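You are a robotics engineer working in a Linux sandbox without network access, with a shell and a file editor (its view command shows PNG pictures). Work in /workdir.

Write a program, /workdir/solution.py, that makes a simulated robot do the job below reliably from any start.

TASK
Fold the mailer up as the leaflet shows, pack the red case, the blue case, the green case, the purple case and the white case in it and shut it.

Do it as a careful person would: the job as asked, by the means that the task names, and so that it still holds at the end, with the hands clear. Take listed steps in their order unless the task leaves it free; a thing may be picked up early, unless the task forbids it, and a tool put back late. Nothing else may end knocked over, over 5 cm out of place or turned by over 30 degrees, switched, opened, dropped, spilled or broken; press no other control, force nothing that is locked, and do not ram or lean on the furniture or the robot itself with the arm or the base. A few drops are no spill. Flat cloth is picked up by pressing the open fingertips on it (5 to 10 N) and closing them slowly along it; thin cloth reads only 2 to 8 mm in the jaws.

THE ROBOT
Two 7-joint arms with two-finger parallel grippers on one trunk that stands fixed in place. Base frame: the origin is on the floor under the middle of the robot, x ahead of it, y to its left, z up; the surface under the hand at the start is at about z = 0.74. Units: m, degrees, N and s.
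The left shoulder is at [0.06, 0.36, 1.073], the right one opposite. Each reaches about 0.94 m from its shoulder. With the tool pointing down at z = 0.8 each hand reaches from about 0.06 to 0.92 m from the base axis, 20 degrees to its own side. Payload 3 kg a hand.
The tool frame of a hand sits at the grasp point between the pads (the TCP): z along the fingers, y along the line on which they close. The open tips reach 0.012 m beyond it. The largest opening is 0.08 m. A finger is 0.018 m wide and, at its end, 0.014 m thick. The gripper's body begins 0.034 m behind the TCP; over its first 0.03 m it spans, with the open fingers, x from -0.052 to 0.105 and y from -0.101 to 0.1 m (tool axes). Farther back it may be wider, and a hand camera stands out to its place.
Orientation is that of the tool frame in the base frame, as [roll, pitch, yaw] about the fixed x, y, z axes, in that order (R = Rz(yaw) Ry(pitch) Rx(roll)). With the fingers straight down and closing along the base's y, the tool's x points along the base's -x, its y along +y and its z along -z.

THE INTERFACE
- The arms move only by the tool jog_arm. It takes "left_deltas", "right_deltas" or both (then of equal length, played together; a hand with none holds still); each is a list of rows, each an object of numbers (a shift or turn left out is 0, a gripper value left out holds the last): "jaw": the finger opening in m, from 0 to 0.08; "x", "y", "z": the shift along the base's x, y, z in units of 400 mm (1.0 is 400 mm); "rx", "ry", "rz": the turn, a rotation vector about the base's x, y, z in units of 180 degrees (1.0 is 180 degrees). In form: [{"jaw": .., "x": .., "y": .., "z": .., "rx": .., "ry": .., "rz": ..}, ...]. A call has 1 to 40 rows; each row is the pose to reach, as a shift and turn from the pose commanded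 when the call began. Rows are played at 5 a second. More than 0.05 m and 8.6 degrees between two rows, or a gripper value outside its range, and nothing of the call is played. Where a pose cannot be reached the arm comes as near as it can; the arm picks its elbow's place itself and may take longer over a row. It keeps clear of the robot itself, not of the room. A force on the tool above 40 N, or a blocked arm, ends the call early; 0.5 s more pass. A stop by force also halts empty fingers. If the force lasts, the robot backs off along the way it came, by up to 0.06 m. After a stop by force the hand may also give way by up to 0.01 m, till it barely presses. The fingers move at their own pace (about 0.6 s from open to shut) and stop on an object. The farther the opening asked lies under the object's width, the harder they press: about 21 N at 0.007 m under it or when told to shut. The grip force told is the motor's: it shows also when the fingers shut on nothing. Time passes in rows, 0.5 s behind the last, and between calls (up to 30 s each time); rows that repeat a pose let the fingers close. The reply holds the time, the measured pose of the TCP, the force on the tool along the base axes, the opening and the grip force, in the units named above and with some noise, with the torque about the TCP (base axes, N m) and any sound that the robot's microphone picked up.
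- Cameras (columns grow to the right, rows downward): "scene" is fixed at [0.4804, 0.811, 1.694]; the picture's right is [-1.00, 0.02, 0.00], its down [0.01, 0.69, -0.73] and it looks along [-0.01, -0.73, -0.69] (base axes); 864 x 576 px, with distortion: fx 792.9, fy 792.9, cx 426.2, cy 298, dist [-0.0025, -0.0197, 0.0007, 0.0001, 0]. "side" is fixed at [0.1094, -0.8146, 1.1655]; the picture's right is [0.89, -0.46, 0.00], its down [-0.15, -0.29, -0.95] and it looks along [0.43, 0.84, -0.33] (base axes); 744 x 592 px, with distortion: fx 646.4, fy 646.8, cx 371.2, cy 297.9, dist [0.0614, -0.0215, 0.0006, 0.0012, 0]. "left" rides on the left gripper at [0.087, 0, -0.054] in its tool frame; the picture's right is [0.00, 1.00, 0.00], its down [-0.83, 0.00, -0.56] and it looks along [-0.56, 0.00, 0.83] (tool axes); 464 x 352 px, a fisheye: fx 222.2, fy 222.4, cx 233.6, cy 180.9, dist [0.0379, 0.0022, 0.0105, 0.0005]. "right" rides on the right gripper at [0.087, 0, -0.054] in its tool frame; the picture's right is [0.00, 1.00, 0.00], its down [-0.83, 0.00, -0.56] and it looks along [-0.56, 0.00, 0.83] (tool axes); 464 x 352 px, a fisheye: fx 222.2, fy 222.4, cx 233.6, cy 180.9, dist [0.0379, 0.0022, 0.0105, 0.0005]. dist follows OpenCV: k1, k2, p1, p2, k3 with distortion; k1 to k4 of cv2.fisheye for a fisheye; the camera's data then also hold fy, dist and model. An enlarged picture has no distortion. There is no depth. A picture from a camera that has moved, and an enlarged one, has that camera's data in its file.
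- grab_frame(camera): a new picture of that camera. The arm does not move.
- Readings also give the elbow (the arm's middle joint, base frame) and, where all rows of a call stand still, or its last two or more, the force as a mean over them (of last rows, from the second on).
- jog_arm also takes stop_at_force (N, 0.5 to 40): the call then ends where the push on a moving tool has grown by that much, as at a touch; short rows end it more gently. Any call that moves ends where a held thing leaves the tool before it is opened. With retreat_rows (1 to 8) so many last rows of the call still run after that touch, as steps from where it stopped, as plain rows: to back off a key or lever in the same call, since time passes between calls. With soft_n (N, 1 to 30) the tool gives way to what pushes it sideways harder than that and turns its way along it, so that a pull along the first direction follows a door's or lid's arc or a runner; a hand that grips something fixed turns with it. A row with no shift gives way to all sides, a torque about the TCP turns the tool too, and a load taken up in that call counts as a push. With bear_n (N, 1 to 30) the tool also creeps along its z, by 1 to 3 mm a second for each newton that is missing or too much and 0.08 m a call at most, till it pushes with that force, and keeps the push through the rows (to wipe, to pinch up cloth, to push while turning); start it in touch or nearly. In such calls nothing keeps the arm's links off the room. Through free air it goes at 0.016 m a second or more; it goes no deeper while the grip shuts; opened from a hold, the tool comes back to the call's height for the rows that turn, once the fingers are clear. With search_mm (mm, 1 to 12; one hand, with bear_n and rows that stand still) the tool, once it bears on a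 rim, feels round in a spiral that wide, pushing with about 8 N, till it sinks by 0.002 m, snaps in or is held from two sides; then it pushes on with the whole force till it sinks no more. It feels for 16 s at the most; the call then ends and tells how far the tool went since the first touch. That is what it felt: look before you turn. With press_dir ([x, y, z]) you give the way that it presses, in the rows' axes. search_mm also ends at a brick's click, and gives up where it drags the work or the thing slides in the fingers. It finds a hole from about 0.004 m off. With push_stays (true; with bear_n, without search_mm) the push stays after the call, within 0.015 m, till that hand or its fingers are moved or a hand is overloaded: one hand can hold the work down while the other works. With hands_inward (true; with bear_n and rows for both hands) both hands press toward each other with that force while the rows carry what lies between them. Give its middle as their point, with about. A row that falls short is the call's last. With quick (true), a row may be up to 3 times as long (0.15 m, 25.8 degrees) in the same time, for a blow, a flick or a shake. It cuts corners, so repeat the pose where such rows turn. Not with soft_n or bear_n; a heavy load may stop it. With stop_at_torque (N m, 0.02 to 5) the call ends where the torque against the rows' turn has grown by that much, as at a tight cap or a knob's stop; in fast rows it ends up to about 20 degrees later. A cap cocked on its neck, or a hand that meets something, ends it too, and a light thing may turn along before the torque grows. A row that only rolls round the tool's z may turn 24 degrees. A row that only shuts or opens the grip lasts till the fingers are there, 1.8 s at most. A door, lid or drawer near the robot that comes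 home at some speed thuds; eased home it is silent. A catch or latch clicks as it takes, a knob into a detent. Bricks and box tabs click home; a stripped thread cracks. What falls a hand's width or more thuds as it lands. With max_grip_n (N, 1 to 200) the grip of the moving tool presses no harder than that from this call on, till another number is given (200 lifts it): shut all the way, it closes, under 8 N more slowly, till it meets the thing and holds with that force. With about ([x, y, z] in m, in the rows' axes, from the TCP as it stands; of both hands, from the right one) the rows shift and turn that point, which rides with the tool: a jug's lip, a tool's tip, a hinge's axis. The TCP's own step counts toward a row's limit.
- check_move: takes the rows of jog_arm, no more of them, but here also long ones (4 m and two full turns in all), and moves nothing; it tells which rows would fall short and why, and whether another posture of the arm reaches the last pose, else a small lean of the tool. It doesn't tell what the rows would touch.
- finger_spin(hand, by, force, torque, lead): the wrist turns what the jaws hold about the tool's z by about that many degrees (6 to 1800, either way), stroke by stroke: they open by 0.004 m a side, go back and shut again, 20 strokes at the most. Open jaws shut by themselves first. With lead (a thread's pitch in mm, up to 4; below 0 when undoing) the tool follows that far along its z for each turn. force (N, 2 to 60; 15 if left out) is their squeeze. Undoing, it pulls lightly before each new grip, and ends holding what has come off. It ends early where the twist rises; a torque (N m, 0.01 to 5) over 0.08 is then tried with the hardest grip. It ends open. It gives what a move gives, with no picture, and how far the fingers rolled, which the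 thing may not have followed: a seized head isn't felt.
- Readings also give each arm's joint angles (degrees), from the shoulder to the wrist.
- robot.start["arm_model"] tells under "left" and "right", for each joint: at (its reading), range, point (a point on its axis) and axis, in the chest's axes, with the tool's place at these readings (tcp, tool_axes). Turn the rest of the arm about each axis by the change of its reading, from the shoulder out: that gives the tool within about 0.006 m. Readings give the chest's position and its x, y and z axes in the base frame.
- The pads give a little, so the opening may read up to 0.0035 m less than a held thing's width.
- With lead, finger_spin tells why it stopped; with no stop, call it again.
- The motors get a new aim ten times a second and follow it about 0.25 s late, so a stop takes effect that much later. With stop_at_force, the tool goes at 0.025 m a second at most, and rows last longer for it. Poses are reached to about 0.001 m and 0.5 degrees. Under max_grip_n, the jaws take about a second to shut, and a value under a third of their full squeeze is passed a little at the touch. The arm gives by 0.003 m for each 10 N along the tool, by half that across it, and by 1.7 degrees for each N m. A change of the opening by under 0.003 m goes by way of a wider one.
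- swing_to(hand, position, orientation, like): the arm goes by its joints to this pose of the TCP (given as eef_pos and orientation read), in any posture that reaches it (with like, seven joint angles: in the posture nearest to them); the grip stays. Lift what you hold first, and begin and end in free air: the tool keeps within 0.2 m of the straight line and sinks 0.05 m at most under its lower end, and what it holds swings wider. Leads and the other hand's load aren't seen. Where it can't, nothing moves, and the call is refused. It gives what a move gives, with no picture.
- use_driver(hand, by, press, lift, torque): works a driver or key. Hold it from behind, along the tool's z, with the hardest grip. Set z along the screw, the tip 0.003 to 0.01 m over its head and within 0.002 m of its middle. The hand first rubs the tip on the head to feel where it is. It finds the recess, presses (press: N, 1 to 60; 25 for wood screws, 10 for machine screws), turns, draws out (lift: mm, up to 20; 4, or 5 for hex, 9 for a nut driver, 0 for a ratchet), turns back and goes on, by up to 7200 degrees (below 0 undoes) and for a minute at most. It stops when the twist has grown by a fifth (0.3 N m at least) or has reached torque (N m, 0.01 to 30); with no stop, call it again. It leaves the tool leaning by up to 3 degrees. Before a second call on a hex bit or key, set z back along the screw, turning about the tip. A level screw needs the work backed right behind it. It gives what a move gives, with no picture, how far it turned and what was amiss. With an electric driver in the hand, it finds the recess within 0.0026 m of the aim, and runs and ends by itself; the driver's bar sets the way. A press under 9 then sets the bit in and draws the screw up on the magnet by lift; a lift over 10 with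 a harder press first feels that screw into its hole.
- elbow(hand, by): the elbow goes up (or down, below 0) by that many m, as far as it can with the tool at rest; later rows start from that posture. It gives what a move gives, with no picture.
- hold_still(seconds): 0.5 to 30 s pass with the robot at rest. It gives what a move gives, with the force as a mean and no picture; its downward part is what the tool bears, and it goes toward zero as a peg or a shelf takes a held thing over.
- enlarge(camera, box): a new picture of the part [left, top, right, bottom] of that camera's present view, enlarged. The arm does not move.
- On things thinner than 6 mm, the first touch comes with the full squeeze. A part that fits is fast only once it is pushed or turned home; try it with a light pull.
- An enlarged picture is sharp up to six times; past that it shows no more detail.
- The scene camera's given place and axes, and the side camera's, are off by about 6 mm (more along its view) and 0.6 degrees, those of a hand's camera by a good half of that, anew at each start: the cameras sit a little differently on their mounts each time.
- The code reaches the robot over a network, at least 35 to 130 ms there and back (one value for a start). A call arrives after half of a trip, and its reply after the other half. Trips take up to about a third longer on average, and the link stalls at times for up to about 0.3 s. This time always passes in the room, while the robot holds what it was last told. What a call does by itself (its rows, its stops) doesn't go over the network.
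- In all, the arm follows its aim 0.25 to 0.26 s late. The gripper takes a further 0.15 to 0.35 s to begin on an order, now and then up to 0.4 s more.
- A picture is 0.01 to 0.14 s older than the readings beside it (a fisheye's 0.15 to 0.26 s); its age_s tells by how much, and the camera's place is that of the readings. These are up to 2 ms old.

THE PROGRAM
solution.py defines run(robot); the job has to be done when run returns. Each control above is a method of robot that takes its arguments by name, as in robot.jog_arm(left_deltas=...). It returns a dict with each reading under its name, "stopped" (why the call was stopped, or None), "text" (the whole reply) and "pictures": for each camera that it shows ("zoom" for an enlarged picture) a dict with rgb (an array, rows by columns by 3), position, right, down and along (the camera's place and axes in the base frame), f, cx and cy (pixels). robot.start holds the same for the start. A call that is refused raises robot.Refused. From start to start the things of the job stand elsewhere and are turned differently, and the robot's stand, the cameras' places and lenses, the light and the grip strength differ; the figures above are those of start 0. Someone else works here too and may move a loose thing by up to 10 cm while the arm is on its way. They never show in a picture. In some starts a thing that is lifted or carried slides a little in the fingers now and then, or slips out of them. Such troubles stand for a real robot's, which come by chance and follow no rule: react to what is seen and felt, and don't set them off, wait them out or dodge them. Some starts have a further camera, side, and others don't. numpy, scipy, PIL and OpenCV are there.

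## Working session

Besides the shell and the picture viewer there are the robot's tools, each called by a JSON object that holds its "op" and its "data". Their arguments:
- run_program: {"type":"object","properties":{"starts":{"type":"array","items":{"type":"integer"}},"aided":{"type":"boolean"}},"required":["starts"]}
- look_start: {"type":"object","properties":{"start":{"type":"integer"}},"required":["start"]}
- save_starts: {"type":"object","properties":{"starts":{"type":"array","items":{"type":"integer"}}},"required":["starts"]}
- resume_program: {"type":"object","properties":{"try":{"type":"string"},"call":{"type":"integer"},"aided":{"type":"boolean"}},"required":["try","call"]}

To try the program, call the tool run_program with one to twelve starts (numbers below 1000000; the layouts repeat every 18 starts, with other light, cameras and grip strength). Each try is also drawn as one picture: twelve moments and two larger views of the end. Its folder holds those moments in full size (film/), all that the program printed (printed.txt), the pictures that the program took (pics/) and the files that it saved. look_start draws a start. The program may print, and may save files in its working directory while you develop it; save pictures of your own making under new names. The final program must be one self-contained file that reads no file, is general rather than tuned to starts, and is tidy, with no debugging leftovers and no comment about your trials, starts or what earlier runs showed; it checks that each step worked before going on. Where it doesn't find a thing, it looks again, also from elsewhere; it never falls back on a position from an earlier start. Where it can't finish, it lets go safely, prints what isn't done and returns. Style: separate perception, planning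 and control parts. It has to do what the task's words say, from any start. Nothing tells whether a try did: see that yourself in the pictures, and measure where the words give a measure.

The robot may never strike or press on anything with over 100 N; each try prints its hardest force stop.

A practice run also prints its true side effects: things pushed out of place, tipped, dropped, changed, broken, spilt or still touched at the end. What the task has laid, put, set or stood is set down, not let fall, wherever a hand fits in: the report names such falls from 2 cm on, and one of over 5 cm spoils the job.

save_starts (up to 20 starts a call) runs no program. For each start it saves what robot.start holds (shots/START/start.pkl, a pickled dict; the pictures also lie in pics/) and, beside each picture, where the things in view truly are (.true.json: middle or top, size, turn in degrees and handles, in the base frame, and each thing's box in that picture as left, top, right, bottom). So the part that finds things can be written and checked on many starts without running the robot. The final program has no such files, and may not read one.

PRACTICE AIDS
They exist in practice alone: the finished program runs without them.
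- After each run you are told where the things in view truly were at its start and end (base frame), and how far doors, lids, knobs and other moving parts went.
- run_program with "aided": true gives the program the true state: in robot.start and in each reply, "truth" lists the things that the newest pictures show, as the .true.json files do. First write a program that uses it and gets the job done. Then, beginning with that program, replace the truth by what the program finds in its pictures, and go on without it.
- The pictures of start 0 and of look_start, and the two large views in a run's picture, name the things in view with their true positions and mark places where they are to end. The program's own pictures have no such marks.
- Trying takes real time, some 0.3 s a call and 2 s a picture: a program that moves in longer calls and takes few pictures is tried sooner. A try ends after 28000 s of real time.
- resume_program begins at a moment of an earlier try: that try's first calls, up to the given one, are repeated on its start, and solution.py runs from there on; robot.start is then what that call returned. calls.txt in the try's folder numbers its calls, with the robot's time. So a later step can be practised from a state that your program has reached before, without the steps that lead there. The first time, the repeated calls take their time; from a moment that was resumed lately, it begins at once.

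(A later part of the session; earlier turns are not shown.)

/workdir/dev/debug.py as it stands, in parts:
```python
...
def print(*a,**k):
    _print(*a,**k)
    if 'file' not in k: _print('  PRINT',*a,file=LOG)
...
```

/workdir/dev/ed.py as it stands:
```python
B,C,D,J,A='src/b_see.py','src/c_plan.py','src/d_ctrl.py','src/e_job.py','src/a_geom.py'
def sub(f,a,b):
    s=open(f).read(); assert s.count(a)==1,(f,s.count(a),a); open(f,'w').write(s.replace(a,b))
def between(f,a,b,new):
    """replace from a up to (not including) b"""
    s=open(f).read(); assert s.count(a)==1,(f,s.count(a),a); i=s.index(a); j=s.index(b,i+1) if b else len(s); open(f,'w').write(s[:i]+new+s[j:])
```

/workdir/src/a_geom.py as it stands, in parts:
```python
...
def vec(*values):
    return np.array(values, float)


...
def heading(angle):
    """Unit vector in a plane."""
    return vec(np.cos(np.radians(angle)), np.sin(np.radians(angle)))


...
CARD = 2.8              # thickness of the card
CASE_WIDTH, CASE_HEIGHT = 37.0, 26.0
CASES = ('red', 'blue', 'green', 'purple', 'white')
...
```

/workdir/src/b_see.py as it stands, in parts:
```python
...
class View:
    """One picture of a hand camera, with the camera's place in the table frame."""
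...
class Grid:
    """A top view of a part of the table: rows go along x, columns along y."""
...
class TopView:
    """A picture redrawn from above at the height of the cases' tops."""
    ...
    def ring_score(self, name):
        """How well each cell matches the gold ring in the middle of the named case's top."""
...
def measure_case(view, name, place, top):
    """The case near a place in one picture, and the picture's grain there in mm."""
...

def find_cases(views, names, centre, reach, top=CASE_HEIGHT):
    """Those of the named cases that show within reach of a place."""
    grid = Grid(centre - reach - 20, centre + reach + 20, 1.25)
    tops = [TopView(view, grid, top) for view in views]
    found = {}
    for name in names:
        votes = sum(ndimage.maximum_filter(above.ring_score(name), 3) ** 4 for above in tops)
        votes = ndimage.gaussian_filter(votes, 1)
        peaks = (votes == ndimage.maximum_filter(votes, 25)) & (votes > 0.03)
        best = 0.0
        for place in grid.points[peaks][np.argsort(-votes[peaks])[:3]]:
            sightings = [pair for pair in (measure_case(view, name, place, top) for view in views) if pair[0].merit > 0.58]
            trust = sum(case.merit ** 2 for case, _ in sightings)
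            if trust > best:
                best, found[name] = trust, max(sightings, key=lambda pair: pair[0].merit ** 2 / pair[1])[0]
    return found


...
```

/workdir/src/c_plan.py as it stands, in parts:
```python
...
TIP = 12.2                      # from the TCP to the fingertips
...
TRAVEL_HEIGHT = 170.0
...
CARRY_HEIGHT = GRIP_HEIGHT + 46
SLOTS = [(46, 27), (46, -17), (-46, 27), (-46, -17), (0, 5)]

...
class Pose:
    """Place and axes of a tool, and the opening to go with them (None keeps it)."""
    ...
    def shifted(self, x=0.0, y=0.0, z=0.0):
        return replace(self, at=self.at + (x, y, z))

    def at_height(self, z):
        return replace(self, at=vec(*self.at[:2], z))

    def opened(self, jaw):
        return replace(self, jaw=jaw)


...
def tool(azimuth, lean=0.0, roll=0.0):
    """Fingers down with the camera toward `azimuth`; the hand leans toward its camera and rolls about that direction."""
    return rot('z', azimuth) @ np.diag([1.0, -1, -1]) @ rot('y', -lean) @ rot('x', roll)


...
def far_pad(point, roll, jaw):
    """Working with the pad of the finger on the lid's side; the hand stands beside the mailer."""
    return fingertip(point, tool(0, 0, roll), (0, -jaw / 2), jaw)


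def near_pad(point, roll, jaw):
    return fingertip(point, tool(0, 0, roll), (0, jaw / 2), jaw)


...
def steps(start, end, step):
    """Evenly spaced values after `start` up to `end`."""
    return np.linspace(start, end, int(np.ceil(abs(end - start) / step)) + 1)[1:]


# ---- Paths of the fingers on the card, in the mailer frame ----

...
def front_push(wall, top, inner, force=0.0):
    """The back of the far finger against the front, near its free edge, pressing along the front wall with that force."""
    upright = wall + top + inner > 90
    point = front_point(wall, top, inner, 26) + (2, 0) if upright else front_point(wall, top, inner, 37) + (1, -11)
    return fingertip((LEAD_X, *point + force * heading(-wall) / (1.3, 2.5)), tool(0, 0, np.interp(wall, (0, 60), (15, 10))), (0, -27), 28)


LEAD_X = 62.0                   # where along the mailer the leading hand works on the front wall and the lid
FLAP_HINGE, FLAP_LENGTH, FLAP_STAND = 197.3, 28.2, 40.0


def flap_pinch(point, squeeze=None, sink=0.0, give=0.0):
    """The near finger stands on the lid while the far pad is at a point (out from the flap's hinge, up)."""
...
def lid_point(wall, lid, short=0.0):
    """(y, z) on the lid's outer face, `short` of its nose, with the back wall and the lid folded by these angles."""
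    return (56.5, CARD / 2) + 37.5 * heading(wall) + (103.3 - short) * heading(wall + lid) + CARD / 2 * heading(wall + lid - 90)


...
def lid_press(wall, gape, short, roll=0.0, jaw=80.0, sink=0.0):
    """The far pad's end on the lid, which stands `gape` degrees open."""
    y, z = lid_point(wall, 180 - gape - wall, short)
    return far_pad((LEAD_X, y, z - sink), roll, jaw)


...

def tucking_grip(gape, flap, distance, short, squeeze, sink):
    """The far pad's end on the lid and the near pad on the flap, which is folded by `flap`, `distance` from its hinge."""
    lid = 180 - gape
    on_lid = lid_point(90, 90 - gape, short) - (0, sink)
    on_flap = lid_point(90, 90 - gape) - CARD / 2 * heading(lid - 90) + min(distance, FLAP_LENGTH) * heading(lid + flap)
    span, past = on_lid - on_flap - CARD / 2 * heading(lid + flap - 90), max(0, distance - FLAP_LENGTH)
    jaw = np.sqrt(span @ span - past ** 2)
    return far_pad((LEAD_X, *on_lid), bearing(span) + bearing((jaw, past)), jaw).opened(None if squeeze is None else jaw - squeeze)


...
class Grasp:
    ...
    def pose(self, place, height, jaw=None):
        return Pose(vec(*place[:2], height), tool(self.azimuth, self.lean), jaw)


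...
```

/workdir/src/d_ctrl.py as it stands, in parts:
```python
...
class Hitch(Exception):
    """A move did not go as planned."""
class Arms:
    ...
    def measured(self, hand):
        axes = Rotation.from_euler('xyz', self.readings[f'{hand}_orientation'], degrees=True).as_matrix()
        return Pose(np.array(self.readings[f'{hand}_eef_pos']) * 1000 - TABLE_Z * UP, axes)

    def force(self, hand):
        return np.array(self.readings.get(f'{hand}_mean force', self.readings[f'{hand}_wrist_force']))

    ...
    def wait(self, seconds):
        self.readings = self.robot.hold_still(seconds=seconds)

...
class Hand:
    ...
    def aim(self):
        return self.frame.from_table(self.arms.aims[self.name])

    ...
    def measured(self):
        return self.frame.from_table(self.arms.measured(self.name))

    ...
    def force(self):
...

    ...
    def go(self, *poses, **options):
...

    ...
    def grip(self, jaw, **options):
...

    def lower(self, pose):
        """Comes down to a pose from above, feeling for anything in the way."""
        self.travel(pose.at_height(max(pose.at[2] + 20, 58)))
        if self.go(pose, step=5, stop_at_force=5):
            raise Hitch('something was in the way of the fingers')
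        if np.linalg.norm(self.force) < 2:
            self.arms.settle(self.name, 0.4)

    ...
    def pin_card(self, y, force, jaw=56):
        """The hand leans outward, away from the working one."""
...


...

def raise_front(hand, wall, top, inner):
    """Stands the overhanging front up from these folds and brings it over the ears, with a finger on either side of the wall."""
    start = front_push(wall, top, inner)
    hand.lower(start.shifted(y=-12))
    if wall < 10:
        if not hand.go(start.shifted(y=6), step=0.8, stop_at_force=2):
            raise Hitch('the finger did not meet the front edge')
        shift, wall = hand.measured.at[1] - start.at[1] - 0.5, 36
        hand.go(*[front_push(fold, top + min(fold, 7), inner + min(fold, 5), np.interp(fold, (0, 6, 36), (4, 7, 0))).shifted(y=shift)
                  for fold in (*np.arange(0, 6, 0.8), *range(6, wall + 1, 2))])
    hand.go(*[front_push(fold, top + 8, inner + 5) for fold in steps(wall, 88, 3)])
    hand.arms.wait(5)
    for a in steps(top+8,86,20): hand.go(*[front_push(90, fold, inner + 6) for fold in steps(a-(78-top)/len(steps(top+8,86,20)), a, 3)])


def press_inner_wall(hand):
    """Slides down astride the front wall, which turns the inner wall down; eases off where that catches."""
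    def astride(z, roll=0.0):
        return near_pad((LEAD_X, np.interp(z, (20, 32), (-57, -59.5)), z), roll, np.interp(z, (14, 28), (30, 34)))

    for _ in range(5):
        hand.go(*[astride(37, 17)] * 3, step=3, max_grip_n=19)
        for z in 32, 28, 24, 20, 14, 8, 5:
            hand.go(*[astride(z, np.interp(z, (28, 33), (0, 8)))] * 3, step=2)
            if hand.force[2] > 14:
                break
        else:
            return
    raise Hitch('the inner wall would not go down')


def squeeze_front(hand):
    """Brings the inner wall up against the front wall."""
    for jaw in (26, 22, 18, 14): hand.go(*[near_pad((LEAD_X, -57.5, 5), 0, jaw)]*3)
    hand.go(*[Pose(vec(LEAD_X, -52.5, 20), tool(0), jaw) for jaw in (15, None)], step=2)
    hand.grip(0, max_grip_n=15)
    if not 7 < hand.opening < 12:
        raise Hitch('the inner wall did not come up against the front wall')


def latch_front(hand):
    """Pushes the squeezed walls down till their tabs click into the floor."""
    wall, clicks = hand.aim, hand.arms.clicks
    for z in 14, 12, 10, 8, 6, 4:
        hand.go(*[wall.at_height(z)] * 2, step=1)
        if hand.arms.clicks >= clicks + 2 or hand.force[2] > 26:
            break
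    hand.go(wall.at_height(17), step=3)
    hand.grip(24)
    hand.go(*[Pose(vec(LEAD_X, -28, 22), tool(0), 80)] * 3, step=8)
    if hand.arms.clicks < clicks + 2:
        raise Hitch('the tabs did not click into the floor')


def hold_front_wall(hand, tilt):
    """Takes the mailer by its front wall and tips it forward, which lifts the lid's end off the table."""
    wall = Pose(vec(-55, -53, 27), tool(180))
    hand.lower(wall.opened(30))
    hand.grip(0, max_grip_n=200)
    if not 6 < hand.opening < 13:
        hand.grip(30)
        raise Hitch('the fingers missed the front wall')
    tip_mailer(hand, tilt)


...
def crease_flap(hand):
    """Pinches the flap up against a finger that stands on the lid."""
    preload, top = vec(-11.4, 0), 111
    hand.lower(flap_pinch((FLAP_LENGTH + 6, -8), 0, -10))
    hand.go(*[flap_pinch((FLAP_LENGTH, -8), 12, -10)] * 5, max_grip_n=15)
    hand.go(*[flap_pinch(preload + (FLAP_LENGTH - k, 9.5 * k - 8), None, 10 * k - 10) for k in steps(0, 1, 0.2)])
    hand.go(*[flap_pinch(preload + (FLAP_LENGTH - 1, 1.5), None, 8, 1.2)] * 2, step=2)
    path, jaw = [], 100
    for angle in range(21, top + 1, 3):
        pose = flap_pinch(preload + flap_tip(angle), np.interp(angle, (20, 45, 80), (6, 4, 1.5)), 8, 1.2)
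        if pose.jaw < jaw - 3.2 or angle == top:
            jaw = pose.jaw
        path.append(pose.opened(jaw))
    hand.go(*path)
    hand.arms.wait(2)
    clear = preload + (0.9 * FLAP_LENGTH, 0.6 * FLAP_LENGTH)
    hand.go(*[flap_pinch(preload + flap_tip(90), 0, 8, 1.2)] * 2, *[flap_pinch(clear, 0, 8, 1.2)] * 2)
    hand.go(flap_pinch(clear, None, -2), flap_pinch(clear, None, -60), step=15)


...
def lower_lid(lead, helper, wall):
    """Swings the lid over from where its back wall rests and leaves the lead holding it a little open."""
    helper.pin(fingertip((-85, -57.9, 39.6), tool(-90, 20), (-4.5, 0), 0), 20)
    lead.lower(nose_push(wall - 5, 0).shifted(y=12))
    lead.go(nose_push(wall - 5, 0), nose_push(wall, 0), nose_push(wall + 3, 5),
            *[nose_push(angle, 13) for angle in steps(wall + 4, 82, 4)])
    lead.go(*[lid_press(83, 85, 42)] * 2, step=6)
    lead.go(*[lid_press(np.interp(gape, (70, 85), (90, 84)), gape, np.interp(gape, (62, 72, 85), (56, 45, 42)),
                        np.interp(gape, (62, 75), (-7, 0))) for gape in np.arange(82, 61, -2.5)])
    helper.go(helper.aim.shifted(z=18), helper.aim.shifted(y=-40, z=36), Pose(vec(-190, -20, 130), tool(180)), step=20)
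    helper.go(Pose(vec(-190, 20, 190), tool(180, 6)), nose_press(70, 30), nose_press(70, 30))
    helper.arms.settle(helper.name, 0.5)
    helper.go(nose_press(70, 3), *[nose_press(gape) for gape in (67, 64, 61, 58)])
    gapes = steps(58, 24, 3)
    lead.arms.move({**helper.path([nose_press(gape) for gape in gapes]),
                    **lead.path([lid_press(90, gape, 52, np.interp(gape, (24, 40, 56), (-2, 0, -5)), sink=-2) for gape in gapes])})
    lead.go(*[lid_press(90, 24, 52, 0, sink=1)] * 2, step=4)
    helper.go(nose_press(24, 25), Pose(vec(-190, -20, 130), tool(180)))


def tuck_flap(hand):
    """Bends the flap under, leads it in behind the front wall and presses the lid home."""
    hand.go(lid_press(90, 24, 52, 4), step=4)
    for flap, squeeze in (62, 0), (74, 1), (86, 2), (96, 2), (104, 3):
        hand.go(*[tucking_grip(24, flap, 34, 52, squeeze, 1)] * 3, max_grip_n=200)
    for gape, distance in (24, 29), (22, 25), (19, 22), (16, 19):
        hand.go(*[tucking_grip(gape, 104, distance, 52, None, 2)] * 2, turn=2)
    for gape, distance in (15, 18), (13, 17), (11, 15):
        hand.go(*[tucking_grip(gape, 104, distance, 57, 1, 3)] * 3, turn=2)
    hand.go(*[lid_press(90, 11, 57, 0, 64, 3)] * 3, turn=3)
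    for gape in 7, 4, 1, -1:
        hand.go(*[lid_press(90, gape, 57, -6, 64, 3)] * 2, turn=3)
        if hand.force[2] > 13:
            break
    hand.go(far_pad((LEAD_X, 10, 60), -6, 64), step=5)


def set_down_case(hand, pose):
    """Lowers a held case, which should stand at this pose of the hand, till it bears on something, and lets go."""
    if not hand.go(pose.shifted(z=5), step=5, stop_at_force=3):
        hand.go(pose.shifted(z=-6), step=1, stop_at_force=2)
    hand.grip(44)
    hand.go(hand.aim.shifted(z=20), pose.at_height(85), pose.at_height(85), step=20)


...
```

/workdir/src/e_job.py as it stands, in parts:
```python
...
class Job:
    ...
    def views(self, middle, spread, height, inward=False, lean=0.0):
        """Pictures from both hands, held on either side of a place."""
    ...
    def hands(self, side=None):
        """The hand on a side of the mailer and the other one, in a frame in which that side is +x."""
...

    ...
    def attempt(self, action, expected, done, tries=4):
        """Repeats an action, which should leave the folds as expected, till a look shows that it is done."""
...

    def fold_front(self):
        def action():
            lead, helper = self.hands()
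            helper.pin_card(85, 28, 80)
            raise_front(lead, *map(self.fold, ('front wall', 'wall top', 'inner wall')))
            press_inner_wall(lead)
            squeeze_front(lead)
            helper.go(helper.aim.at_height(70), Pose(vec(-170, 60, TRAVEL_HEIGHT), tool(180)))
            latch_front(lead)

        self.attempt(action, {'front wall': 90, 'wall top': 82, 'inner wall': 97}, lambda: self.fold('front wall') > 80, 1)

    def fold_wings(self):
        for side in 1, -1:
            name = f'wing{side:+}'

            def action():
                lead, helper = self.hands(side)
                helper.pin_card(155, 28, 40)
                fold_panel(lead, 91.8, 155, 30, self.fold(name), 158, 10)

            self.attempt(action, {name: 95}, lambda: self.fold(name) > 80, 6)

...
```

```bash
cd /workdir; for s in 4 0 13; do ./lg 066_start$s '1|5' 'travel|pin_card|swing|touch<pin|lower<touch|CASES|let_go' | cut -c1-130 | sed -E 's/<(fold_panel|fold_sides|fold_wings|pry_up)//' ; done | head -150
```

```text
== 066_start4
#### 1 folding up the sides (call 9, 10 s)
18 33s touch |l y-0.5 F28 |r 148,-1.0,12.8 F0,0,0 j0.0 |  touch
19 36s pry_up |l y-0.3 F28 |r 142,-0.6,12.8 F4,1,1 j0.0 | 
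20 37s pry_up |l y-0.3 F28 |r 142,-0.6,12.9 F10,-1,1 j0.0 | 
21 38s pry_up |l y-0.3 F28 |r 142,-0.6,12.9 F12,-1,1 j0.0 | 
22 44s pry_up |l y-0.1 F28 |r 126,-1.0,38.2 F0,-0,0 j0.0 | s+=14 M-0.4,0.7,-76 t0
23 45s pry_up |l y-0.4 F28 |r 147,-0.7,33.6 F-0,0,0 j0.0 | 
24 47s fold_panel |l y-0.3 F28 |r 145,-0.8,14.3 F1,-0,0 j0.0 | 
25 52s fold_panel |l y0.1 F28 |r 101,0.7,42.5 F3,-1,1 j0.0 | s+=100
26 54s fold_panel |l y-0.3 F27 |r 82,0.1,31.4 F13,-5,14 j0.0 | s+=145 fe+=-23 be+=-23
27 67s wait |l y1.1 F28 |r y1.4 F9 | s+=156 fe+=-64 be+=-64
28 70s fold_panel |l y-0.3 F26 |r 127,-0.2,64.7 F-0,-0,-1 j0.0 | s+=93 fe+=-35 be+=-35
  FIT 2v matched 0.98 cpu 2.2 err [ 0.3  0.5 -0.5] s+=97/93 fe+=-37/-35 be+=-37/-35
42 98s touch |l 148,0.3,12.4 F0,1,2 j0.2 |r y-0.1 F28 |  touch
43 100s pry_up |l 142,-0.9,12.7 F4,-1,1 j0.2 |r y-0.1 F28 | 
44 102s pry_up |l 141,0.0,12.6 F14,-1,3 j0.2 |r y-0.1 F27 | 
45 108s pry_up |l 126,0.2,38.4 F0,-0,-0 j0.2 |r y0.4 F27 | s-=13 M-0.9,0.1,-76 t0
46 109s pry_up |l 146,-0.1,35.2 F0,0,1 j0.2 |r y-0.2 F27 | 
47 111s fold_panel |l 145,-0.2,14.3 F0,0,1 j0.2 |r y-0.1 F27 | 
48 115s fold_panel |l 101,0.2,41.8 F4,1,0 j0.2 |r y-0.0 F30 | s-=100
49 118s fold_panel |l 80,0.9,31.2 F14,-1,16 j0.2 |r y-0.1 F30 | s-=147 fe-=-28 be-=-28
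50 131s wait |l y3.2 F9 |r y2.3 F30 | s-=157 fe-=-67 be-=-67
51 133s fold_panel |l 128,-0.4,63.5 F0,-1,-0 j0.2 |r y-0.1 F29 | s-=93 fe-=-37 be-=-37
  FIT 2v matched 0.98 cpu 3.0 err [-0.1  0.5 -0.6] s-=97/93 fe-=-38/-37 be-=-38/-37
#### 5 folding the wings (call 155, 379 s)
164 402s touch |l y154.8 F28 |r 136,155.0,12.6 F-0,-0,0 j0.0 |  touch
165 404s pry_up |l y154.7 F29 |r 129,154.7,13.1 F-0,0,0 j0.0 | 
166 406s pry_up |l y154.8 F29 |r 128,155.1,13.1 F7,-0,1 j0.0 | 
167 408s pry_up |l y154.9 F29 |r 128,155.5,13.1 F11,-2,2 j0.0 | 
168 414s pry_up |l y154.8 F28 |r 115,154.7,33.0 F0,1,-0 j0.0 | w+=6
169 415s pry_up |l y154.7 F28 |r 134,154.0,28.0 F0,-0,0 j0.0 | 
170 416s fold_panel |l y154.7 F28 |r 132,155.0,13.9 F-0,-0,-0 j0.0 | 
171 421s fold_panel |l y155.5 F29 |r 95,155.0,34.8 F4,2,1 j0.0 | w+=103 M-1.0,0.9,-92 t0
172 424s fold_panel |l y154.7 F29 |r 78,155.1,23.7 F3,0,2 j0.0 | w+=158
173 434s wait |l y156.6 F28 |r y156.8 F3 | 
174 437s fold_panel |l y154.8 F27 |r 119,154.7,57.4 F-1,-1,0 j0.0 | w+=95
  FIT 2v matched 0.99 cpu 1.1 err [ 0.1  0.6 -0.2] w+=100/94
188 466s touch |l 136,154.6,13.1 F0,0,0 j0.0 |r y155.5 F30 |  touch
189 468s pry_up |l 130,154.8,13.3 F6,0,0 j0.0 |r y155.4 F29 | 
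190 470s pry_up |l 130,155.0,13.2 F13,-1,1 j0.0 |r y155.5 F29 | 
191 476s pry_up |l 117,154.3,33.9 F0,0,0 j0.0 |r y155.6 F29 | 
192 477s pry_up |l 135,155.4,29.0 F1,0,0 j0.0 |r y155.4 F29 | 
193 478s fold_panel |l 134,155.9,13.4 F0,-1,-1 j0.0 |r y155.4 F28 | 
194 483s fold_panel |l 95,156.5,41.9 F1,-3,15 j0.0 |r y155.8 F29 | w-=101
195 484s fold_panel |l 125,155.4,29.1 F-0,-0,-0 j0.0 |r y155.4 F30 | w-=48
  PRINT Looking again: the finger slipped over the edge of the card
  FIT 2v matched 0.99 cpu 1.4 err [ 0.2  0.3 -0.2] w+=101/94 w-=47/48
208 512s lower |l 137,154.6,15.1 F-0,-0,-0 j0.0 |r y154.7 F30 | 
209 517s fold_panel |l 98,154.2,34.5 F4,0,0 j0.0 |r y154.7 F28 | w-=102
210 520s fold_panel |l 82,155.3,23.7 F2,-1,2 j0.0 |r y154.7 F29 | w-=158
211 530s wait |l y156.8 F3 |r y156.1 F28 | 
212 534s fold_panel |l 122,154.9,55.6 F-0,-1,-1 j0.0 |r y154.9 F29 | w-=94
  FIT 2v matched 0.99 cpu 1.4 err [ 0.2 -0.1 -0.2] w+=101/94 w-=102/94
== 066_start0
#### 1 folding up the sides (call 9, 10 s)
12 22s move_case<park |l 410,103.4,22.7 F-0,-0,-1 j52.0 | 
13 24s grip<move_case |l 410,103.3,22.9 F0,-0,0 j36.5 | 
14 25s move_case<park |l 410,103.3,67.9 F0,-0,-1 j36.5 | 
15 27s move_case<park |l 389,137.9,68.6 F1,-0,-1 j36.5 | 
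16 29s set_down_case<move_case |l 389,137.4,28.1 F-1,-0,0 j36.5 | 
17 31s set_down_case<move_case |l 390,137.8,23.0 F-0,1,-1 j36.5 |  touch
18 33s grip<set_down_case |l 390,137.8,23.0 F-0,0,-0 j43.9 | 
19 34s set_down_case<move_case |l 388,137.1,85.1 F0,1,0 j43.9 | 
22 41s move_case<park |l 492,91.9,21.6 F-0,1,0 j51.7 | 
23 42s grip<move_case |l 492,92.0,21.6 F0,-0,-0 j36.6 | 
24 44s move_case<park |l 492,92.4,67.7 F0,-1,-1 j36.6 | 
25 45s move_case<park |l 488,129.1,68.3 F0,1,0 j36.6 | 
26 47s set_down_case<move_case |l 488,128.9,27.1 F0,-0,-1 j36.6 | 
27 50s set_down_case<move_case |l 487,129.1,21.7 F-0,-1,0 j36.6 |  touch
28 51s grip<set_down_case |l 487,129.1,21.7 F0,-0,0 j43.4 | 
29 53s set_down_case<move_case |l 488,128.2,84.7 F1,1,0 j43.4 | 
38 74s touch |l y0.4 F28 |r 148,0.4,12.5 F-1,0,2 j0.1 |  touch
39 76s pry_up |l y0.5 F28 |r 142,-0.2,13.0 F5,0,-0 j0.1 | 
40 78s pry_up |l y0.5 F28 |r 142,-0.2,12.9 F12,-2,2 j0.1 | 
41 83s pry_up |l y0.5 F29 |r 127,-0.4,38.5 F-1,1,0 j0.1 | s+=6
42 85s pry_up |l y0.5 F28 |r 147,-0.1,34.7 F-0,0,1 j0.1 | 
43 86s fold_panel |l y0.4 F28 |r 146,-0.3,14.5 F0,1,-0 j0.1 | 
44 91s fold_panel |l y0.5 F29 |r 101,0.5,43.0 F4,1,0 j0.1 | s+=102
45 94s fold_panel |l y0.5 F28 |r 81,-0.1,31.6 F11,-5,15 j0.1 | s+=146 fe+=-24 be+=-24
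46 106s wait |l y1.1 F28 |r y0.8 F9 | s+=156 fe+=-66 be+=-66
47 109s fold_panel |l y0.5 F27 |r 127,0.1,64.3 F0,0,-0 j0.1 | s+=93 fe+=-37 be+=-37
  FIT 2v matched 0.98 cpu 2.9 err [-0.6  0.6 -0.1] s+=97/93 fe+=-38/-37 be+=-38/-37
61 139s touch |l 148,-0.2,12.8 F-0,0,1 j0.0 |r y-0.0 F29 |  touch
62 141s pry_up |l 142,-0.8,12.9 F4,0,1 j0.0 |r y0.1 F28 | 
63 143s pry_up |l 141,-0.6,12.9 F11,-1,3 j0.0 |r y0.0 F28 | 
64 144s pry_up |l 141,-0.4,12.8 F13,0,4 j0.0 |r y0.1 F27 | 
65 150s pry_up |l 129,-0.4,40.2 F13,-1,8 j0.0 |r y0.3 F29 | s-=44 M-1.2,1.0,-69 t0
66 151s pry_up |l 145,-0.5,34.9 F0,-1,0 j0.0 |r y-0.1 F29 | s-=17
67 153s fold_panel |l 144,-0.3,13.5 F-0,-1,-0 j0.0 |r y0.0 F29 | 
68 157s fold_panel |l 99,0.2,41.3 F3,-0,0 j0.0 |r y-0.0 F29 | s-=103
69 160s fold_panel |l 80,0.1,30.6 F17,-2,18 j0.0 |r y-0.0 F28 | s-=148 fe-=-30 be-=-30
70 173s wait |l y2.3 F10 |r y2.1 F29 | s-=158 fe-=-70 be-=-70
71 176s fold_panel |l 125,-0.4,64.5 F-0,-0,-0 j0.0 |r y0.1 F30 | s-=94 fe-=-40 be-=-40
  FIT 2v matched 0.98 cpu 2.8 err [-0.9  0.7 -0.1] s-=97/94 fe-=-41/-40 be-=-40/-40
== 066_start13
#### 1 folding up the sides (call 9, 10 s)
12 24s move_case<park |l 770,108.2,22.0 F-0,-0,-0 j51.8 | 
13 25s grip<move_case |l 770,108.2,22.1 F0,-0,0 j36.4 | 
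14 26s move_case<park |l 770,108.2,68.1 F1,-1,0 j36.4 | 
15 31s move_case<park |l 785,119.8,68.0 F-0,1,0 j36.4 | 
16 34s set_down_case<move_case |l 786,119.7,26.8 F0,-0,0 j36.4 | 
17 35s set_down_case<move_case |l 785,119.6,22.2 F0,-0,0 j36.4 |  touch
18 37s grip<set_down_case |l 785,119.6,22.2 F-0,-0,-0 j44.1 | 
19 39s set_down_case<move_case |l 784,119.7,84.6 F0,1,-0 j44.1 | 
28 59s touch |l y0.6 F27 |r 148,-0.3,12.6 F0,1,2 j0.0 |  touch
29 61s pry_up |l y0.7 F27 |r 142,-0.6,13.9 F1,0,0 j0.0 | 
30 63s pry_up |l y0.7 F27 |r 141,-0.2,13.1 F9,-0,1 j0.0 | 
31 64s pry_up |l y0.7 F27 |r 141,0.5,12.8 F11,0,1 j0.0 | 
32 66s pry_up |l y1.1 F28 |r 140,0.9,12.9 F13,-0,2 j0.0 |  M-1.2,1.5,-107 t0
33 72s pry_up |l y0.8 F29 |r 129,0.5,39.8 F5,-0,2 j0.0 | s+=42
34 73s pry_up |l y0.5 F28 |r 146,-0.3,35.0 F-0,1,-0 j0.0 | s+=15
35 74s fold_panel |l y0.5 F29 |r 145,-0.7,14.1 F0,-1,-1 j0.0 | 
36 79s fold_panel |l y0.7 F28 |r 101,0.1,42.4 F4,0,0 j0.0 | s+=100
37 82s fold_panel |l y0.7 F28 |r 81,0.6,31.0 F13,-8,16 j0.0 | s+=146 fe+=-25 be+=-25
38 94s wait |l y4.5 F30 |r y4.5 F9 | s+=156 fe+=-66 be+=-66
39 97s fold_panel |l y0.6 F28 |r 126,-0.4,63.8 F1,0,-0 j0.0 | s+=93 fe+=-36 be+=-36
  FIT 2v matched 0.99 cpu 2.8 err [-0.4 -0.1  0.3] s+=97/93 fe+=-40/-36 be+=-38/-36
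53 126s touch |l 148,-0.4,12.6 F0,-0,1 j0.1 |r y-0.6 F29 |  touch
54 129s pry_up |l 143,-0.4,12.9 F4,1,-0 j0.1 |r y-0.5 F29 | 
55 131s pry_up |l 142,-0.5,13.2 F9,0,0 j0.1 |r y-0.7 F29 | 
56 132s pry_up |l 142,0.3,13.2 F12,-1,0 j0.1 |r y-0.6 F29 | 
57 139s pry_up |l 126,-0.3,38.6 F-0,-0,0 j0.1 |r y-0.3 F28 | s-=6
58 140s pry_up |l 147,-0.2,33.5 F-1,-1,0 j0.1 |r y-0.6 F28 | 
59 142s fold_panel |l 146,-1.1,14.8 F0,-0,-1 j0.1 |r y-0.7 F28 | 
60 146s fold_panel |l 101,0.7,43.0 F3,1,1 j0.1 |r y-0.3 F28 | s-=100 M0.2,1.0,-107 t0
61 149s fold_panel |l 82,0.9,31.8 F11,-7,12 j0.1 |r y-0.6 F27 | s-=144 fe-=-20 be-=-20
62 162s wait |l y3.9 F10 |r y2.2 F27 | s-=153 fe-=-55 be-=-55
63 164s fold_panel |l 128,-0.5,66.2 F1,0,1 j0.1 |r y-0.4 F28 | s-=91 fe-=-29 be-=-29
  FIT 2v matched 0.96 cpu 2.8 err [-0.7 -0.4  0.1] s-=96/91 fe-=-31/-29 be-=-31/-29
```

```bash
cd /workdir; nproc; free -g | head -2; cat > dev/wt.py <<'E'
import glob,pickle,sys
from multiprocessing import Pool
exec(''.join(open(f).read() for f in sorted(glob.glob('/workdir/src/[a-c]_*.py'))))
def job(f):
    out=[]
    for v in pickle.load(open(f,'rb')):
        if 'white case' not in v['T']: continue
        V=View(v['hand'],v['pic'],v['opening'],v['mount'],v['grey'])
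        grid=Grid((300,-440),(940,440),1.25); above=TopView(V,grid,CASE_HEIGHT)
        for name in CASES:
            if name+' case' not in v['T']: continue
            t=np.array(v['T'][name+' case']['centre'][:2])*1000
            votes=ndimage.gaussian_filter(ndimage.maximum_filter(above.ring_score(name),3)**4,1)
            peaks=(votes==ndimage.maximum_filter(votes,25))&(votes>0.03)
            for place in grid.points[peaks][np.argsort(-votes[peaks])[:3]]:
                c,g=measure_case(V,name,place,CASE_HEIGHT); out.append((name,np.linalg.norm(c.pose[:2]-t),c.merit,g,*c.pose[:2],f[14:25],v['n']))
    return out
fs=sorted(glob.glob('/workdir/runs/0*/views.pkl'))
with Pool(4) as p: R=sum(p.map(job,fs),[])
pickle.dump(R,open('/tmp/wt.pkl','wb'))
for name in CASES:
    T=np.array([r[2] for r in R if r[0]==name and r[1]<12]); F=sorted([r for r in R if r[0]==name and r[1]>25 and r[2]>0.5],key=lambda r:-r[2])
    print(name,len(T),np.percentile(T,[5,20,50,90]).round(2),'false',len(F),[(round(r[2],2),round(r[3],1),round(r[4]),round(r[5]),r[6],r[7]) for r in F[:6]])
E
time python3 dev/wt.py
```

```text
2
               total        used        free      shared  buff/cache   available
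Mem:               3           0           3           0           0           3
red 500 [0.47 0.6  0.83 0.88] false 29 [(np.float32(0.65), np.float64(4.1), 507, 179, '056_start3/', 6), (np.float32(0.62), np.float64(4.4), 529, 184, '059_start3/', 9), (np.float32(0.61), np.float64(5.1), 550, 249, '066_start4/', 261), (np.float32(0.61), np.float64(4.2), 508, 180, '059_start3/', 6), (np.float32(0.61), np.float64(4.3), 531, 183, '056_start3/', 62), (np.float32(0.61), np.float64(4.6), 603, 64, '056_start13', 39)]
blue 363 [0.57 0.81 0.85 0.89] false 7 [(np.float32(0.58), np.float64(4.7), 671, 65, '063_start3/', 5), (np.float32(0.57), np.float64(4.6), 670, 66, '056_start3/', 5), (np.float32(0.54), np.float64(4.9), 781, 82, '056_start13', 39), (np.float32(0.53), np.float64(4.9), 779, 80, '059_start13', 60), (np.float32(0.53), np.float64(4.8), 772, 80, '066_start13', 43), (np.float32(0.53), np.float64(3.6), 691, 27, '059_start3/', 67)]
green 453 [0.42 0.72 0.87 0.9 ] false 26 [(np.float32(0.65), np.float64(4.2), 692, 78, '058_start13', 114), (np.float32(0.63), np.float64(4.2), 693, 77, '066_start13', 77), (np.float32(0.62), np.float64(4.2), 693, 75, '063_start13', 95), (np.float32(0.59), np.float64(4.2), 692, 76, '065_start13', 99), (np.float32(0.58), np.float64(4.2), 692, 76, '058_start13', 101), (np.float32(0.58), np.float64(4.2), 692, 76, '063_start13', 85)]
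purple 361 [0.67 0.77 0.82 0.87] false 3 [(np.float32(0.56), np.float64(4.6), 435, -138, '059_start4/', 89), (np.float32(0.55), np.float64(5.0), 591, -237, '059_start3/', 160), (np.float32(0.52), np.float64(2.7), 818, -280, '066_start13', 6)]
white 319 [0.48 0.68 0.86 0.88] false 929 [(np.float32(0.78), np.float64(1.7), 871, 340, '055_start7/', 99), (np.float32(0.73), np.float64(1.7), 871, 340, '055_start7/', 80), (np.float32(0.73), np.float64(2.5), 708, 200, '055_start3/', 100), (np.float32(0.73), np.float64(1.8), 866, 346, '055_start7/', 8), (np.float32(0.73), np.float64(1.7), 870, 338, '055_start7/', 61), (np.float32(0.73), np.float64(4.9), 574, -256, '065_start0/', 155)]
real	3m46.742s
user	6m52.078s
sys	0m19.349s
```

```bash
cd /workdir; python3 - <<'E'
import pickle,numpy as np
R=pickle.load(open('/tmp/wt.pkl','rb'))
edge={'0':350,'3':350,'4':350,'7':500,'13':500,'2':350,'15':350}
for name in ('red','blue','green','purple','white'):
  for lo,hi in (0,1.2),(1.2,2),(2,3),(3,9):
    T=np.array([r[2] for r in R if r[0]==name and r[1]<12 and lo<=r[3]<hi]); F=sorted([r for r in R if r[0]==name and r[1]>25 and r[2]>0.55 and lo<=r[3]<hi],key=lambda r:-r[2])
    if name=='white': F=[r for r in F if r[4]<edge[r[6].split('start')[1].strip('/')]+425]
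    if len(T): print(name,lo,len(T),np.percentile(T,[0,5,20,50]).round(2),'false',len(F),[(round(float(r[2]),2),round(r[4]),round(r[5]),r[6],r[7]) for r in F[:4] if hi<9])
E
```

```text
red 0 206 [0.42 0.76 0.84 0.86] false 0 []
red 1.2 53 [0.41 0.81 0.85 0.89] false 0 []
red 2 25 [0.82 0.82 0.83 0.86] false 0 []
red 3 216 [0.26 0.41 0.53 0.61] false 16 []
blue 0 42 [0.71 0.77 0.8  0.81] false 0 []
blue 1.2 96 [0.81 0.84 0.85 0.87] false 0 []
blue 2 102 [0.59 0.81 0.83 0.87] false 0 []
blue 3 123 [0.45 0.52 0.61 0.84] false 2 []
green 0 142 [0.76 0.82 0.85 0.87] false 0 []
green 1.2 124 [0.8  0.84 0.86 0.89] false 0 []
green 2 62 [0.79 0.81 0.84 0.87] false 0 []
green 3 125 [0.31 0.36 0.42 0.55] false 12 []
purple 0 62 [0.78 0.79 0.8  0.81] false 0 []
purple 1.2 117 [0.79 0.81 0.82 0.84] false 0 []
purple 2 45 [0.49 0.65 0.81 0.83] false 0 []
purple 3 137 [0.47 0.58 0.71 0.78] false 2 []
white 0 96 [0.82 0.85 0.86 0.88] false 6 [(0.65, 861, 141, '065_start13', 15), (0.64, 861, 143, '065_start13', 13), (0.6, 350, 293, '066_start4/', 153), (0.58, 348, 195, '066_start0/', 173)]
white 1.2 74 [0.81 0.82 0.86 0.88] false 70 [(0.78, 871, 340, '055_start7/', 99), (0.73, 871, 340, '055_start7/', 80), (0.73, 866, 346, '055_start7/', 8), (0.73, 870, 338, '055_start7/', 61)]
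white 2 57 [0.55 0.6  0.72 0.8 ] false 89 [(0.73, 708, 200, '055_start3/', 100), (0.72, 708, 200, '055_start3/', 66), (0.69, 710, 200, '055_start3/', 138), (0.69, 686, 204, '055_start3/', 141)]
white 3 92 [0.37 0.4  0.5  0.63] false 393 []
```

```bash
cd /workdir; python3 - <<'E'
exec(open('dev/ed.py').read())
# --- vision thresholds
sub(B,"""            sightings = [pair for pair in (measure_case(view, name, place, top) for view in views) if pair[0].merit > 0.58]
""","""            sightings = [(case, grain) for case, grain in (measure_case(view, name, place, top) for view in views)
                         if case.merit > least_merit(name, grain)]
""")
sub(B,'''def find_cases(''','''def least_merit(name, grain):
    """Coarse pictures mislead more easily, and printed paper can pass for the white case."""
    return np.interp(grain, (1, 1.5), (0.68, 0.79)) if name == 'white' else np.interp(grain, (2.5, 3.5), (0.55, 0.68))


def find_cases(''')
# --- front
between(D,'def raise_front(','def press_inner_wall','''def raise_front(hand, wall, top, inner):
    """Stands the overhanging front up from these folds and brings it over the ears, with a finger on either side of the wall."""
    if top + inner > 70:
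        hand.lower(front_wall_push(wall).shifted(y=-12))
        hand.go(*[front_wall_push(fold) for fold in steps(wall, 90, 4)])
        hand.go(*[front_wall_push(90, jaw) for jaw in (70, 60, 50, 42, 34, 34)])
        return
    start = front_push(wall, top, inner)
    hand.lower(start.shifted(y=-12))
    if wall < 10:
        if not hand.go(start.shifted(y=6), step=0.8, stop_at_force=2):
            raise Hitch('the finger did not meet the front edge')
        shift, wall = hand.measured.at[1] - start.at[1] - 0.5, 36
        hand.go(*[front_push(fold, top + min(fold, 7), inner + min(fold, 5), np.interp(fold, (0, 6, 36), (4, 7, 0))).shifted(y=shift)
                  for fold in (*np.arange(0, 6, 0.8), *range(6, wall + 1, 2))])
    hand.go(*[front_push(fold, top + 8, inner + 5) for fold in steps(wall, 88, 3)])
    hand.arms.wait(5)
    for folds in np.array_split(steps(top + 8, 86, 3), 4):
        hand.go(*[front_push(90, fold, inner + 6) for fold in folds])
    hand.go(*[astride_front(37, 17)] * 3, step=3)


''')
between(D,'def press_inner_wall','def hold_front_wall','''def press_inner_wall(hand):
    """Slides down astride the front wall, which turns the inner wall down; eases off where that catches."""
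    for _ in range(5):
        for z in 32, 28, 24, 20, 14, 8, 5:
            hand.go(*[astride_front(z, np.interp(z, (28, 33), (0, 8)))] * 3, step=2, max_grip_n=200)
            if hand.force[2] > 14:
                break
        else:
            return
        hand.go(*[astride_front(37, 17)] * 3, step=3)
    raise Hitch('the inner wall would not go down')


def squeeze_front(hand):
    """Brings the inner wall up against the front wall; its tabs scrape over the floor."""
    for jaw in 26, 22, 18, 14:
        hand.go(*[near_pad((LEAD_X, -57.5, 5), 0, jaw)] * 3)
    for pull, lift in (0, 0), (1.5, 1), (0, -1), (3, 2), (0, -1), (5, 3):
        hand.go(*[Pose(vec(LEAD_X, -52.5 - pull, 20 + lift), tool(0), 0)] * 6, step=2)
        if hand.opening < 11:
            break
    if not 7 < hand.opening < 14:
        raise Hitch('the inner wall did not come up against the front wall')
    hand.go(Pose(vec(LEAD_X, -52.5, 20), tool(0)), step=2)


def latch_front(hand, latched):
    """Pushes the squeezed walls down till their tabs click into the floor."""
    wall = hand.aim
    for z in 14, 12, 10, 8, 6, 4:
        hand.go(*[wall.at_height(z)] * 2, step=1)
        if latched() or hand.force[2] > 26:
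            break
    hand.go(wall.at_height(17), step=3)
    hand.grip(24)
    hand.go(*[Pose(vec(LEAD_X, -28, 22), tool(0), 80)] * 3, step=8)


''')
sub(C,'''LEAD_X = 62.0                   # where along the mailer the leading hand works on the front wall and the lid
''','''def front_wall_push(wall, jaw=80.0):
    """The near pad against the front wall; the far finger stays over an inner wall that is already bent."""
    y, z = (-56.5, CARD / 2) + 36.8 * heading(180 - wall) + CARD / 2 * heading(270 - wall)
    return near_pad((LEAD_X, y + 2, z - 8), 20, jaw)


def astride_front(z, roll):
    """One finger outside the front wall and the other on the inner wall."""
    return near_pad((LEAD_X, np.interp(z, (20, 32), (-57, -59.5)), z), roll, np.interp(z, (14, 28), (30, 34)))


''')
sub(C,"SLOTS = [","LEAD_X = 62.0                   # where along the mailer the leading hand works on the front wall and the lid\nSLOTS = [")
between(J,"    def fold_front(self):","    def fold_wings",'''    def fold_front(self):
        clicks = self.arms.clicks

        def action():
            lead, helper = self.hands()
            helper.pin_card(85, 28, 80)
            raise_front(lead, *map(self.fold, ('front wall', 'wall top', 'inner wall')))
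            press_inner_wall(lead)
            squeeze_front(lead)
            helper.go(helper.aim.at_height(70), Pose(vec(-170, 60, TRAVEL_HEIGHT), tool(180)))
            latch_front(lead, lambda: self.arms.clicks >= clicks + 2)

        self.attempt(action, {'front wall': 90, 'wall top': 82, 'inner wall': 97}, lambda: self.fold('front wall') > 80)

''')
# --- flap
sub(D,"    hand.lower(flap_pinch((FLAP_LENGTH + 6, -8), 0, -10))\n","    hand.lower(flap_pinch((FLAP_LENGTH + 7, -8), 0, -14))\n    hand.go(flap_pinch((FLAP_LENGTH + 7, -8), 0, -10))\n")
# --- tuck
sub(D,'''    def lower(self, pose):''','''    def steer(self, *poses, **options):
        """Goes through poses against a springy load, making up for how far the arm gave way so far."""
        give = np.clip(self.aim.at - self.measured.at, -5, 5)
        self.go(*[pose.shifted(*give) for pose in poses], **options)

    def lower(self, pose):''')
between(D,'def tuck_flap','def set_down_case','''def tuck_flap(hand):
    """Bends the flap under, leads it in behind the front wall and presses the lid home."""
    for _ in range(2):
        hand.steer(*[tucking_grip(24, 66, 35, TUCK).opened(80)] * 2, step=4, turn=3)
    path = [tucking_grip(24, flap, 35, TUCK, np.interp(flap, (60, 90), (0, 2.5))) for flap in range(60, 115, 3)]
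    hand.steer(*in_jaw_steps(path), *[path[-1]] * 3, max_grip_n=200)
    for gape in 24, 22, 20, 18, 16, 14, 12:
        hand.steer(*[tucking_grip(gape, 114, 1.5 * gape - 2, TUCK, None)] * 3, turn=2)
    hand.steer(*[lid_press(90, 12, TUCK, 6, 58)] * 4, turn=3)
    for gape in 8, 4, 1, -1:
        hand.steer(*[lid_press(90, gape, TUCK, np.interp(gape, (0, 8), (-8, -3)), 58)] * 3, turn=3)
        if hand.force[2] > 13:
            break
    hand.go(far_pad((LEAD_X, 0, 66), -6, 58), step=5)


''')
sub(C,'''def tucking_grip(gape, flap, distance, short, squeeze, sink):''','''def tucking_grip(gape, flap, distance, short, squeeze=0.0):''')
sub(C,"lid_point(90, 90 - gape, short) - (0, sink)","lid_point(90, 90 - gape, short)")
sub(C,"FLAP_HINGE, FLAP_LENGTH, FLAP_STAND = 197.3, 28.2, 40.0\n","FLAP_HINGE, FLAP_LENGTH, FLAP_STAND = 197.3, 28.2, 40.0\nTUCK = 44.0                     # how far from the lid's nose the far finger stands while the flap is tucked in\n")
sub(C,'''# ---- Paths of the fingers''','''def in_jaw_steps(path):
    """The jaws open first before a change of under 3 mm, so a closing path asks for larger ones only."""
    stepped = [path[-1]]
    for pose in path[-2::-1]:
        stepped.append(pose if pose.jaw > stepped[-1].jaw + 3.2 else pose.opened(stepped[-1].jaw))
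    return stepped[::-1]


# ---- Paths of the fingers''')
sub(D,"lid_press(90, gape, 52, np.interp(gape, (24, 40, 56), (-2, 0, -5)), sink=-2)","lid_press(90, gape, np.interp(gape, (24, 50), (TUCK, 52)), np.interp(gape, (24, 40, 56), (-2, 0, -5)), sink=-2)")
sub(D,"lead.go(*[lid_press(90, 24, 52, 0, sink=1)] * 2, step=4)","lead.go(*[lid_press(90, 24, TUCK, 0, sink=1)] * 2, step=4)")
E
python3 - <<'E'
import glob
exec(''.join(open(f).read() for f in sorted(glob.glob('/workdir/src/[a-c]_*.py'))))
path = [tucking_grip(24, flap, 35, TUCK, np.interp(flap, (60, 90), (0, 2.5))) for flap in range(60, 115, 3)]
for p,q in zip(path,in_jaw_steps(path)): print(p.at.round(1),round(p.jaw,1),round(q.jaw,1),round(np.degrees(np.arcsin(p.axes[1,2])),1))
for g in 24,22,20,18,16,14,12:
    p=tucking_grip(g,114,1.5*g-2,TUCK); print(g,p.at.round(1),round(p.jaw,1),round(np.degrees(np.arcsin(p.axes[1,2])),1),(p.at+p.axes@(0,p.jaw/2+14.7,TIP)).round(1),(p.at+p.axes@(0,p.jaw/2,TIP)).round(1))
E
```

```text
[ 62.  -30.1  73.7] 64.1 64.1 5.0
[ 62.  -29.8  73. ] 62.9 60.6 6.2
[ 62.  -29.6  72.4] 61.8 60.6 7.3
[ 62.  -29.3  71.8] 60.6 60.6 8.5
[ 62.  -28.9  71.3] 59.4 56.8 9.6
[ 62.  -28.5  70.7] 58.1 56.8 10.8
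[ 62.  -28.2  70.2] 56.8 56.8 11.9
[ 62.  -27.7  69.7] 55.5 52.7 13.0
[ 62.  -27.3  69.3] 54.1 52.7 14.1
[ 62.  -26.8  68.9] 52.7 52.7 15.2
[ 62.  -26.3  68.5] 51.3 48.8 16.3
[ 62.  -25.8  68.1] 50.0 48.8 17.4
[ 62.  -25.3  67.8] 48.8 48.8 18.4
[ 62.  -24.7  67.5] 47.5 44.9 19.5
[ 62.  -24.2  67.2] 46.2 44.9 20.5
[ 62.  -23.6  67. ] 44.9 44.9 21.5
[ 62.  -23.   66.8] 43.5 40.7 22.5
[ 62.  -22.4  66.6] 42.1 40.7 23.4
[ 62.  -21.8  66.5] 40.7 40.7 24.3
24 [ 62.  -21.8  67.1] 43.3 23.0 [ 62.  -50.5  41.6] [ 62.  -37.   47.4]
22 [ 62.  -22.7  66. ] 43.6 21.0 [ 62.  -52.4  41.5] [ 62.  -38.7  46.8]
20 [ 62.  -23.4  64.9] 43.7 19.1 [ 62.  -53.9  41.4] [ 62.  -40.   46.2]
18 [ 62.  -23.6  63.8] 43.0 17.2 [ 62.  -54.6  41.5] [ 62.  -40.5  45.8]
16 [ 62.  -23.8  62.8] 42.5 15.3 [ 62.  -55.3  41.5] [ 62.  -41.1  45.4]
14 [ 62.  -24.   61.6] 42.2 13.2 [ 62.  -56.1  41.6] [ 62.  -41.8  44.9]
12 [ 62.  -24.3  60.5] 42.2 11.2 [ 62.  -57.   41.6] [ 62.  -42.6  44.4]
```

```bash
cd /workdir; python3 - <<'E'
exec(open('dev/ed.py').read())
between(D,'    for _ in range(2):\n        hand.steer(*[tucking_grip(24, 66','    for gape in 24, 22','''    for jaw in 80, 76, 72, 68:
        hand.steer(*[lid_press(90, 24, TUCK, 4, jaw)] * 3, turn=3)
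    path = [tucking_grip(24, flap, 35, TUCK, np.interp(flap, (60, 90), (0, 2.5))) for flap in range(60, 115, 3)]
    hand.steer(*in_jaw_steps(path), *[path[-1]] * 3, max_grip_n=200)
''')
E
./mk dev 8
```

```text
(no output)
```

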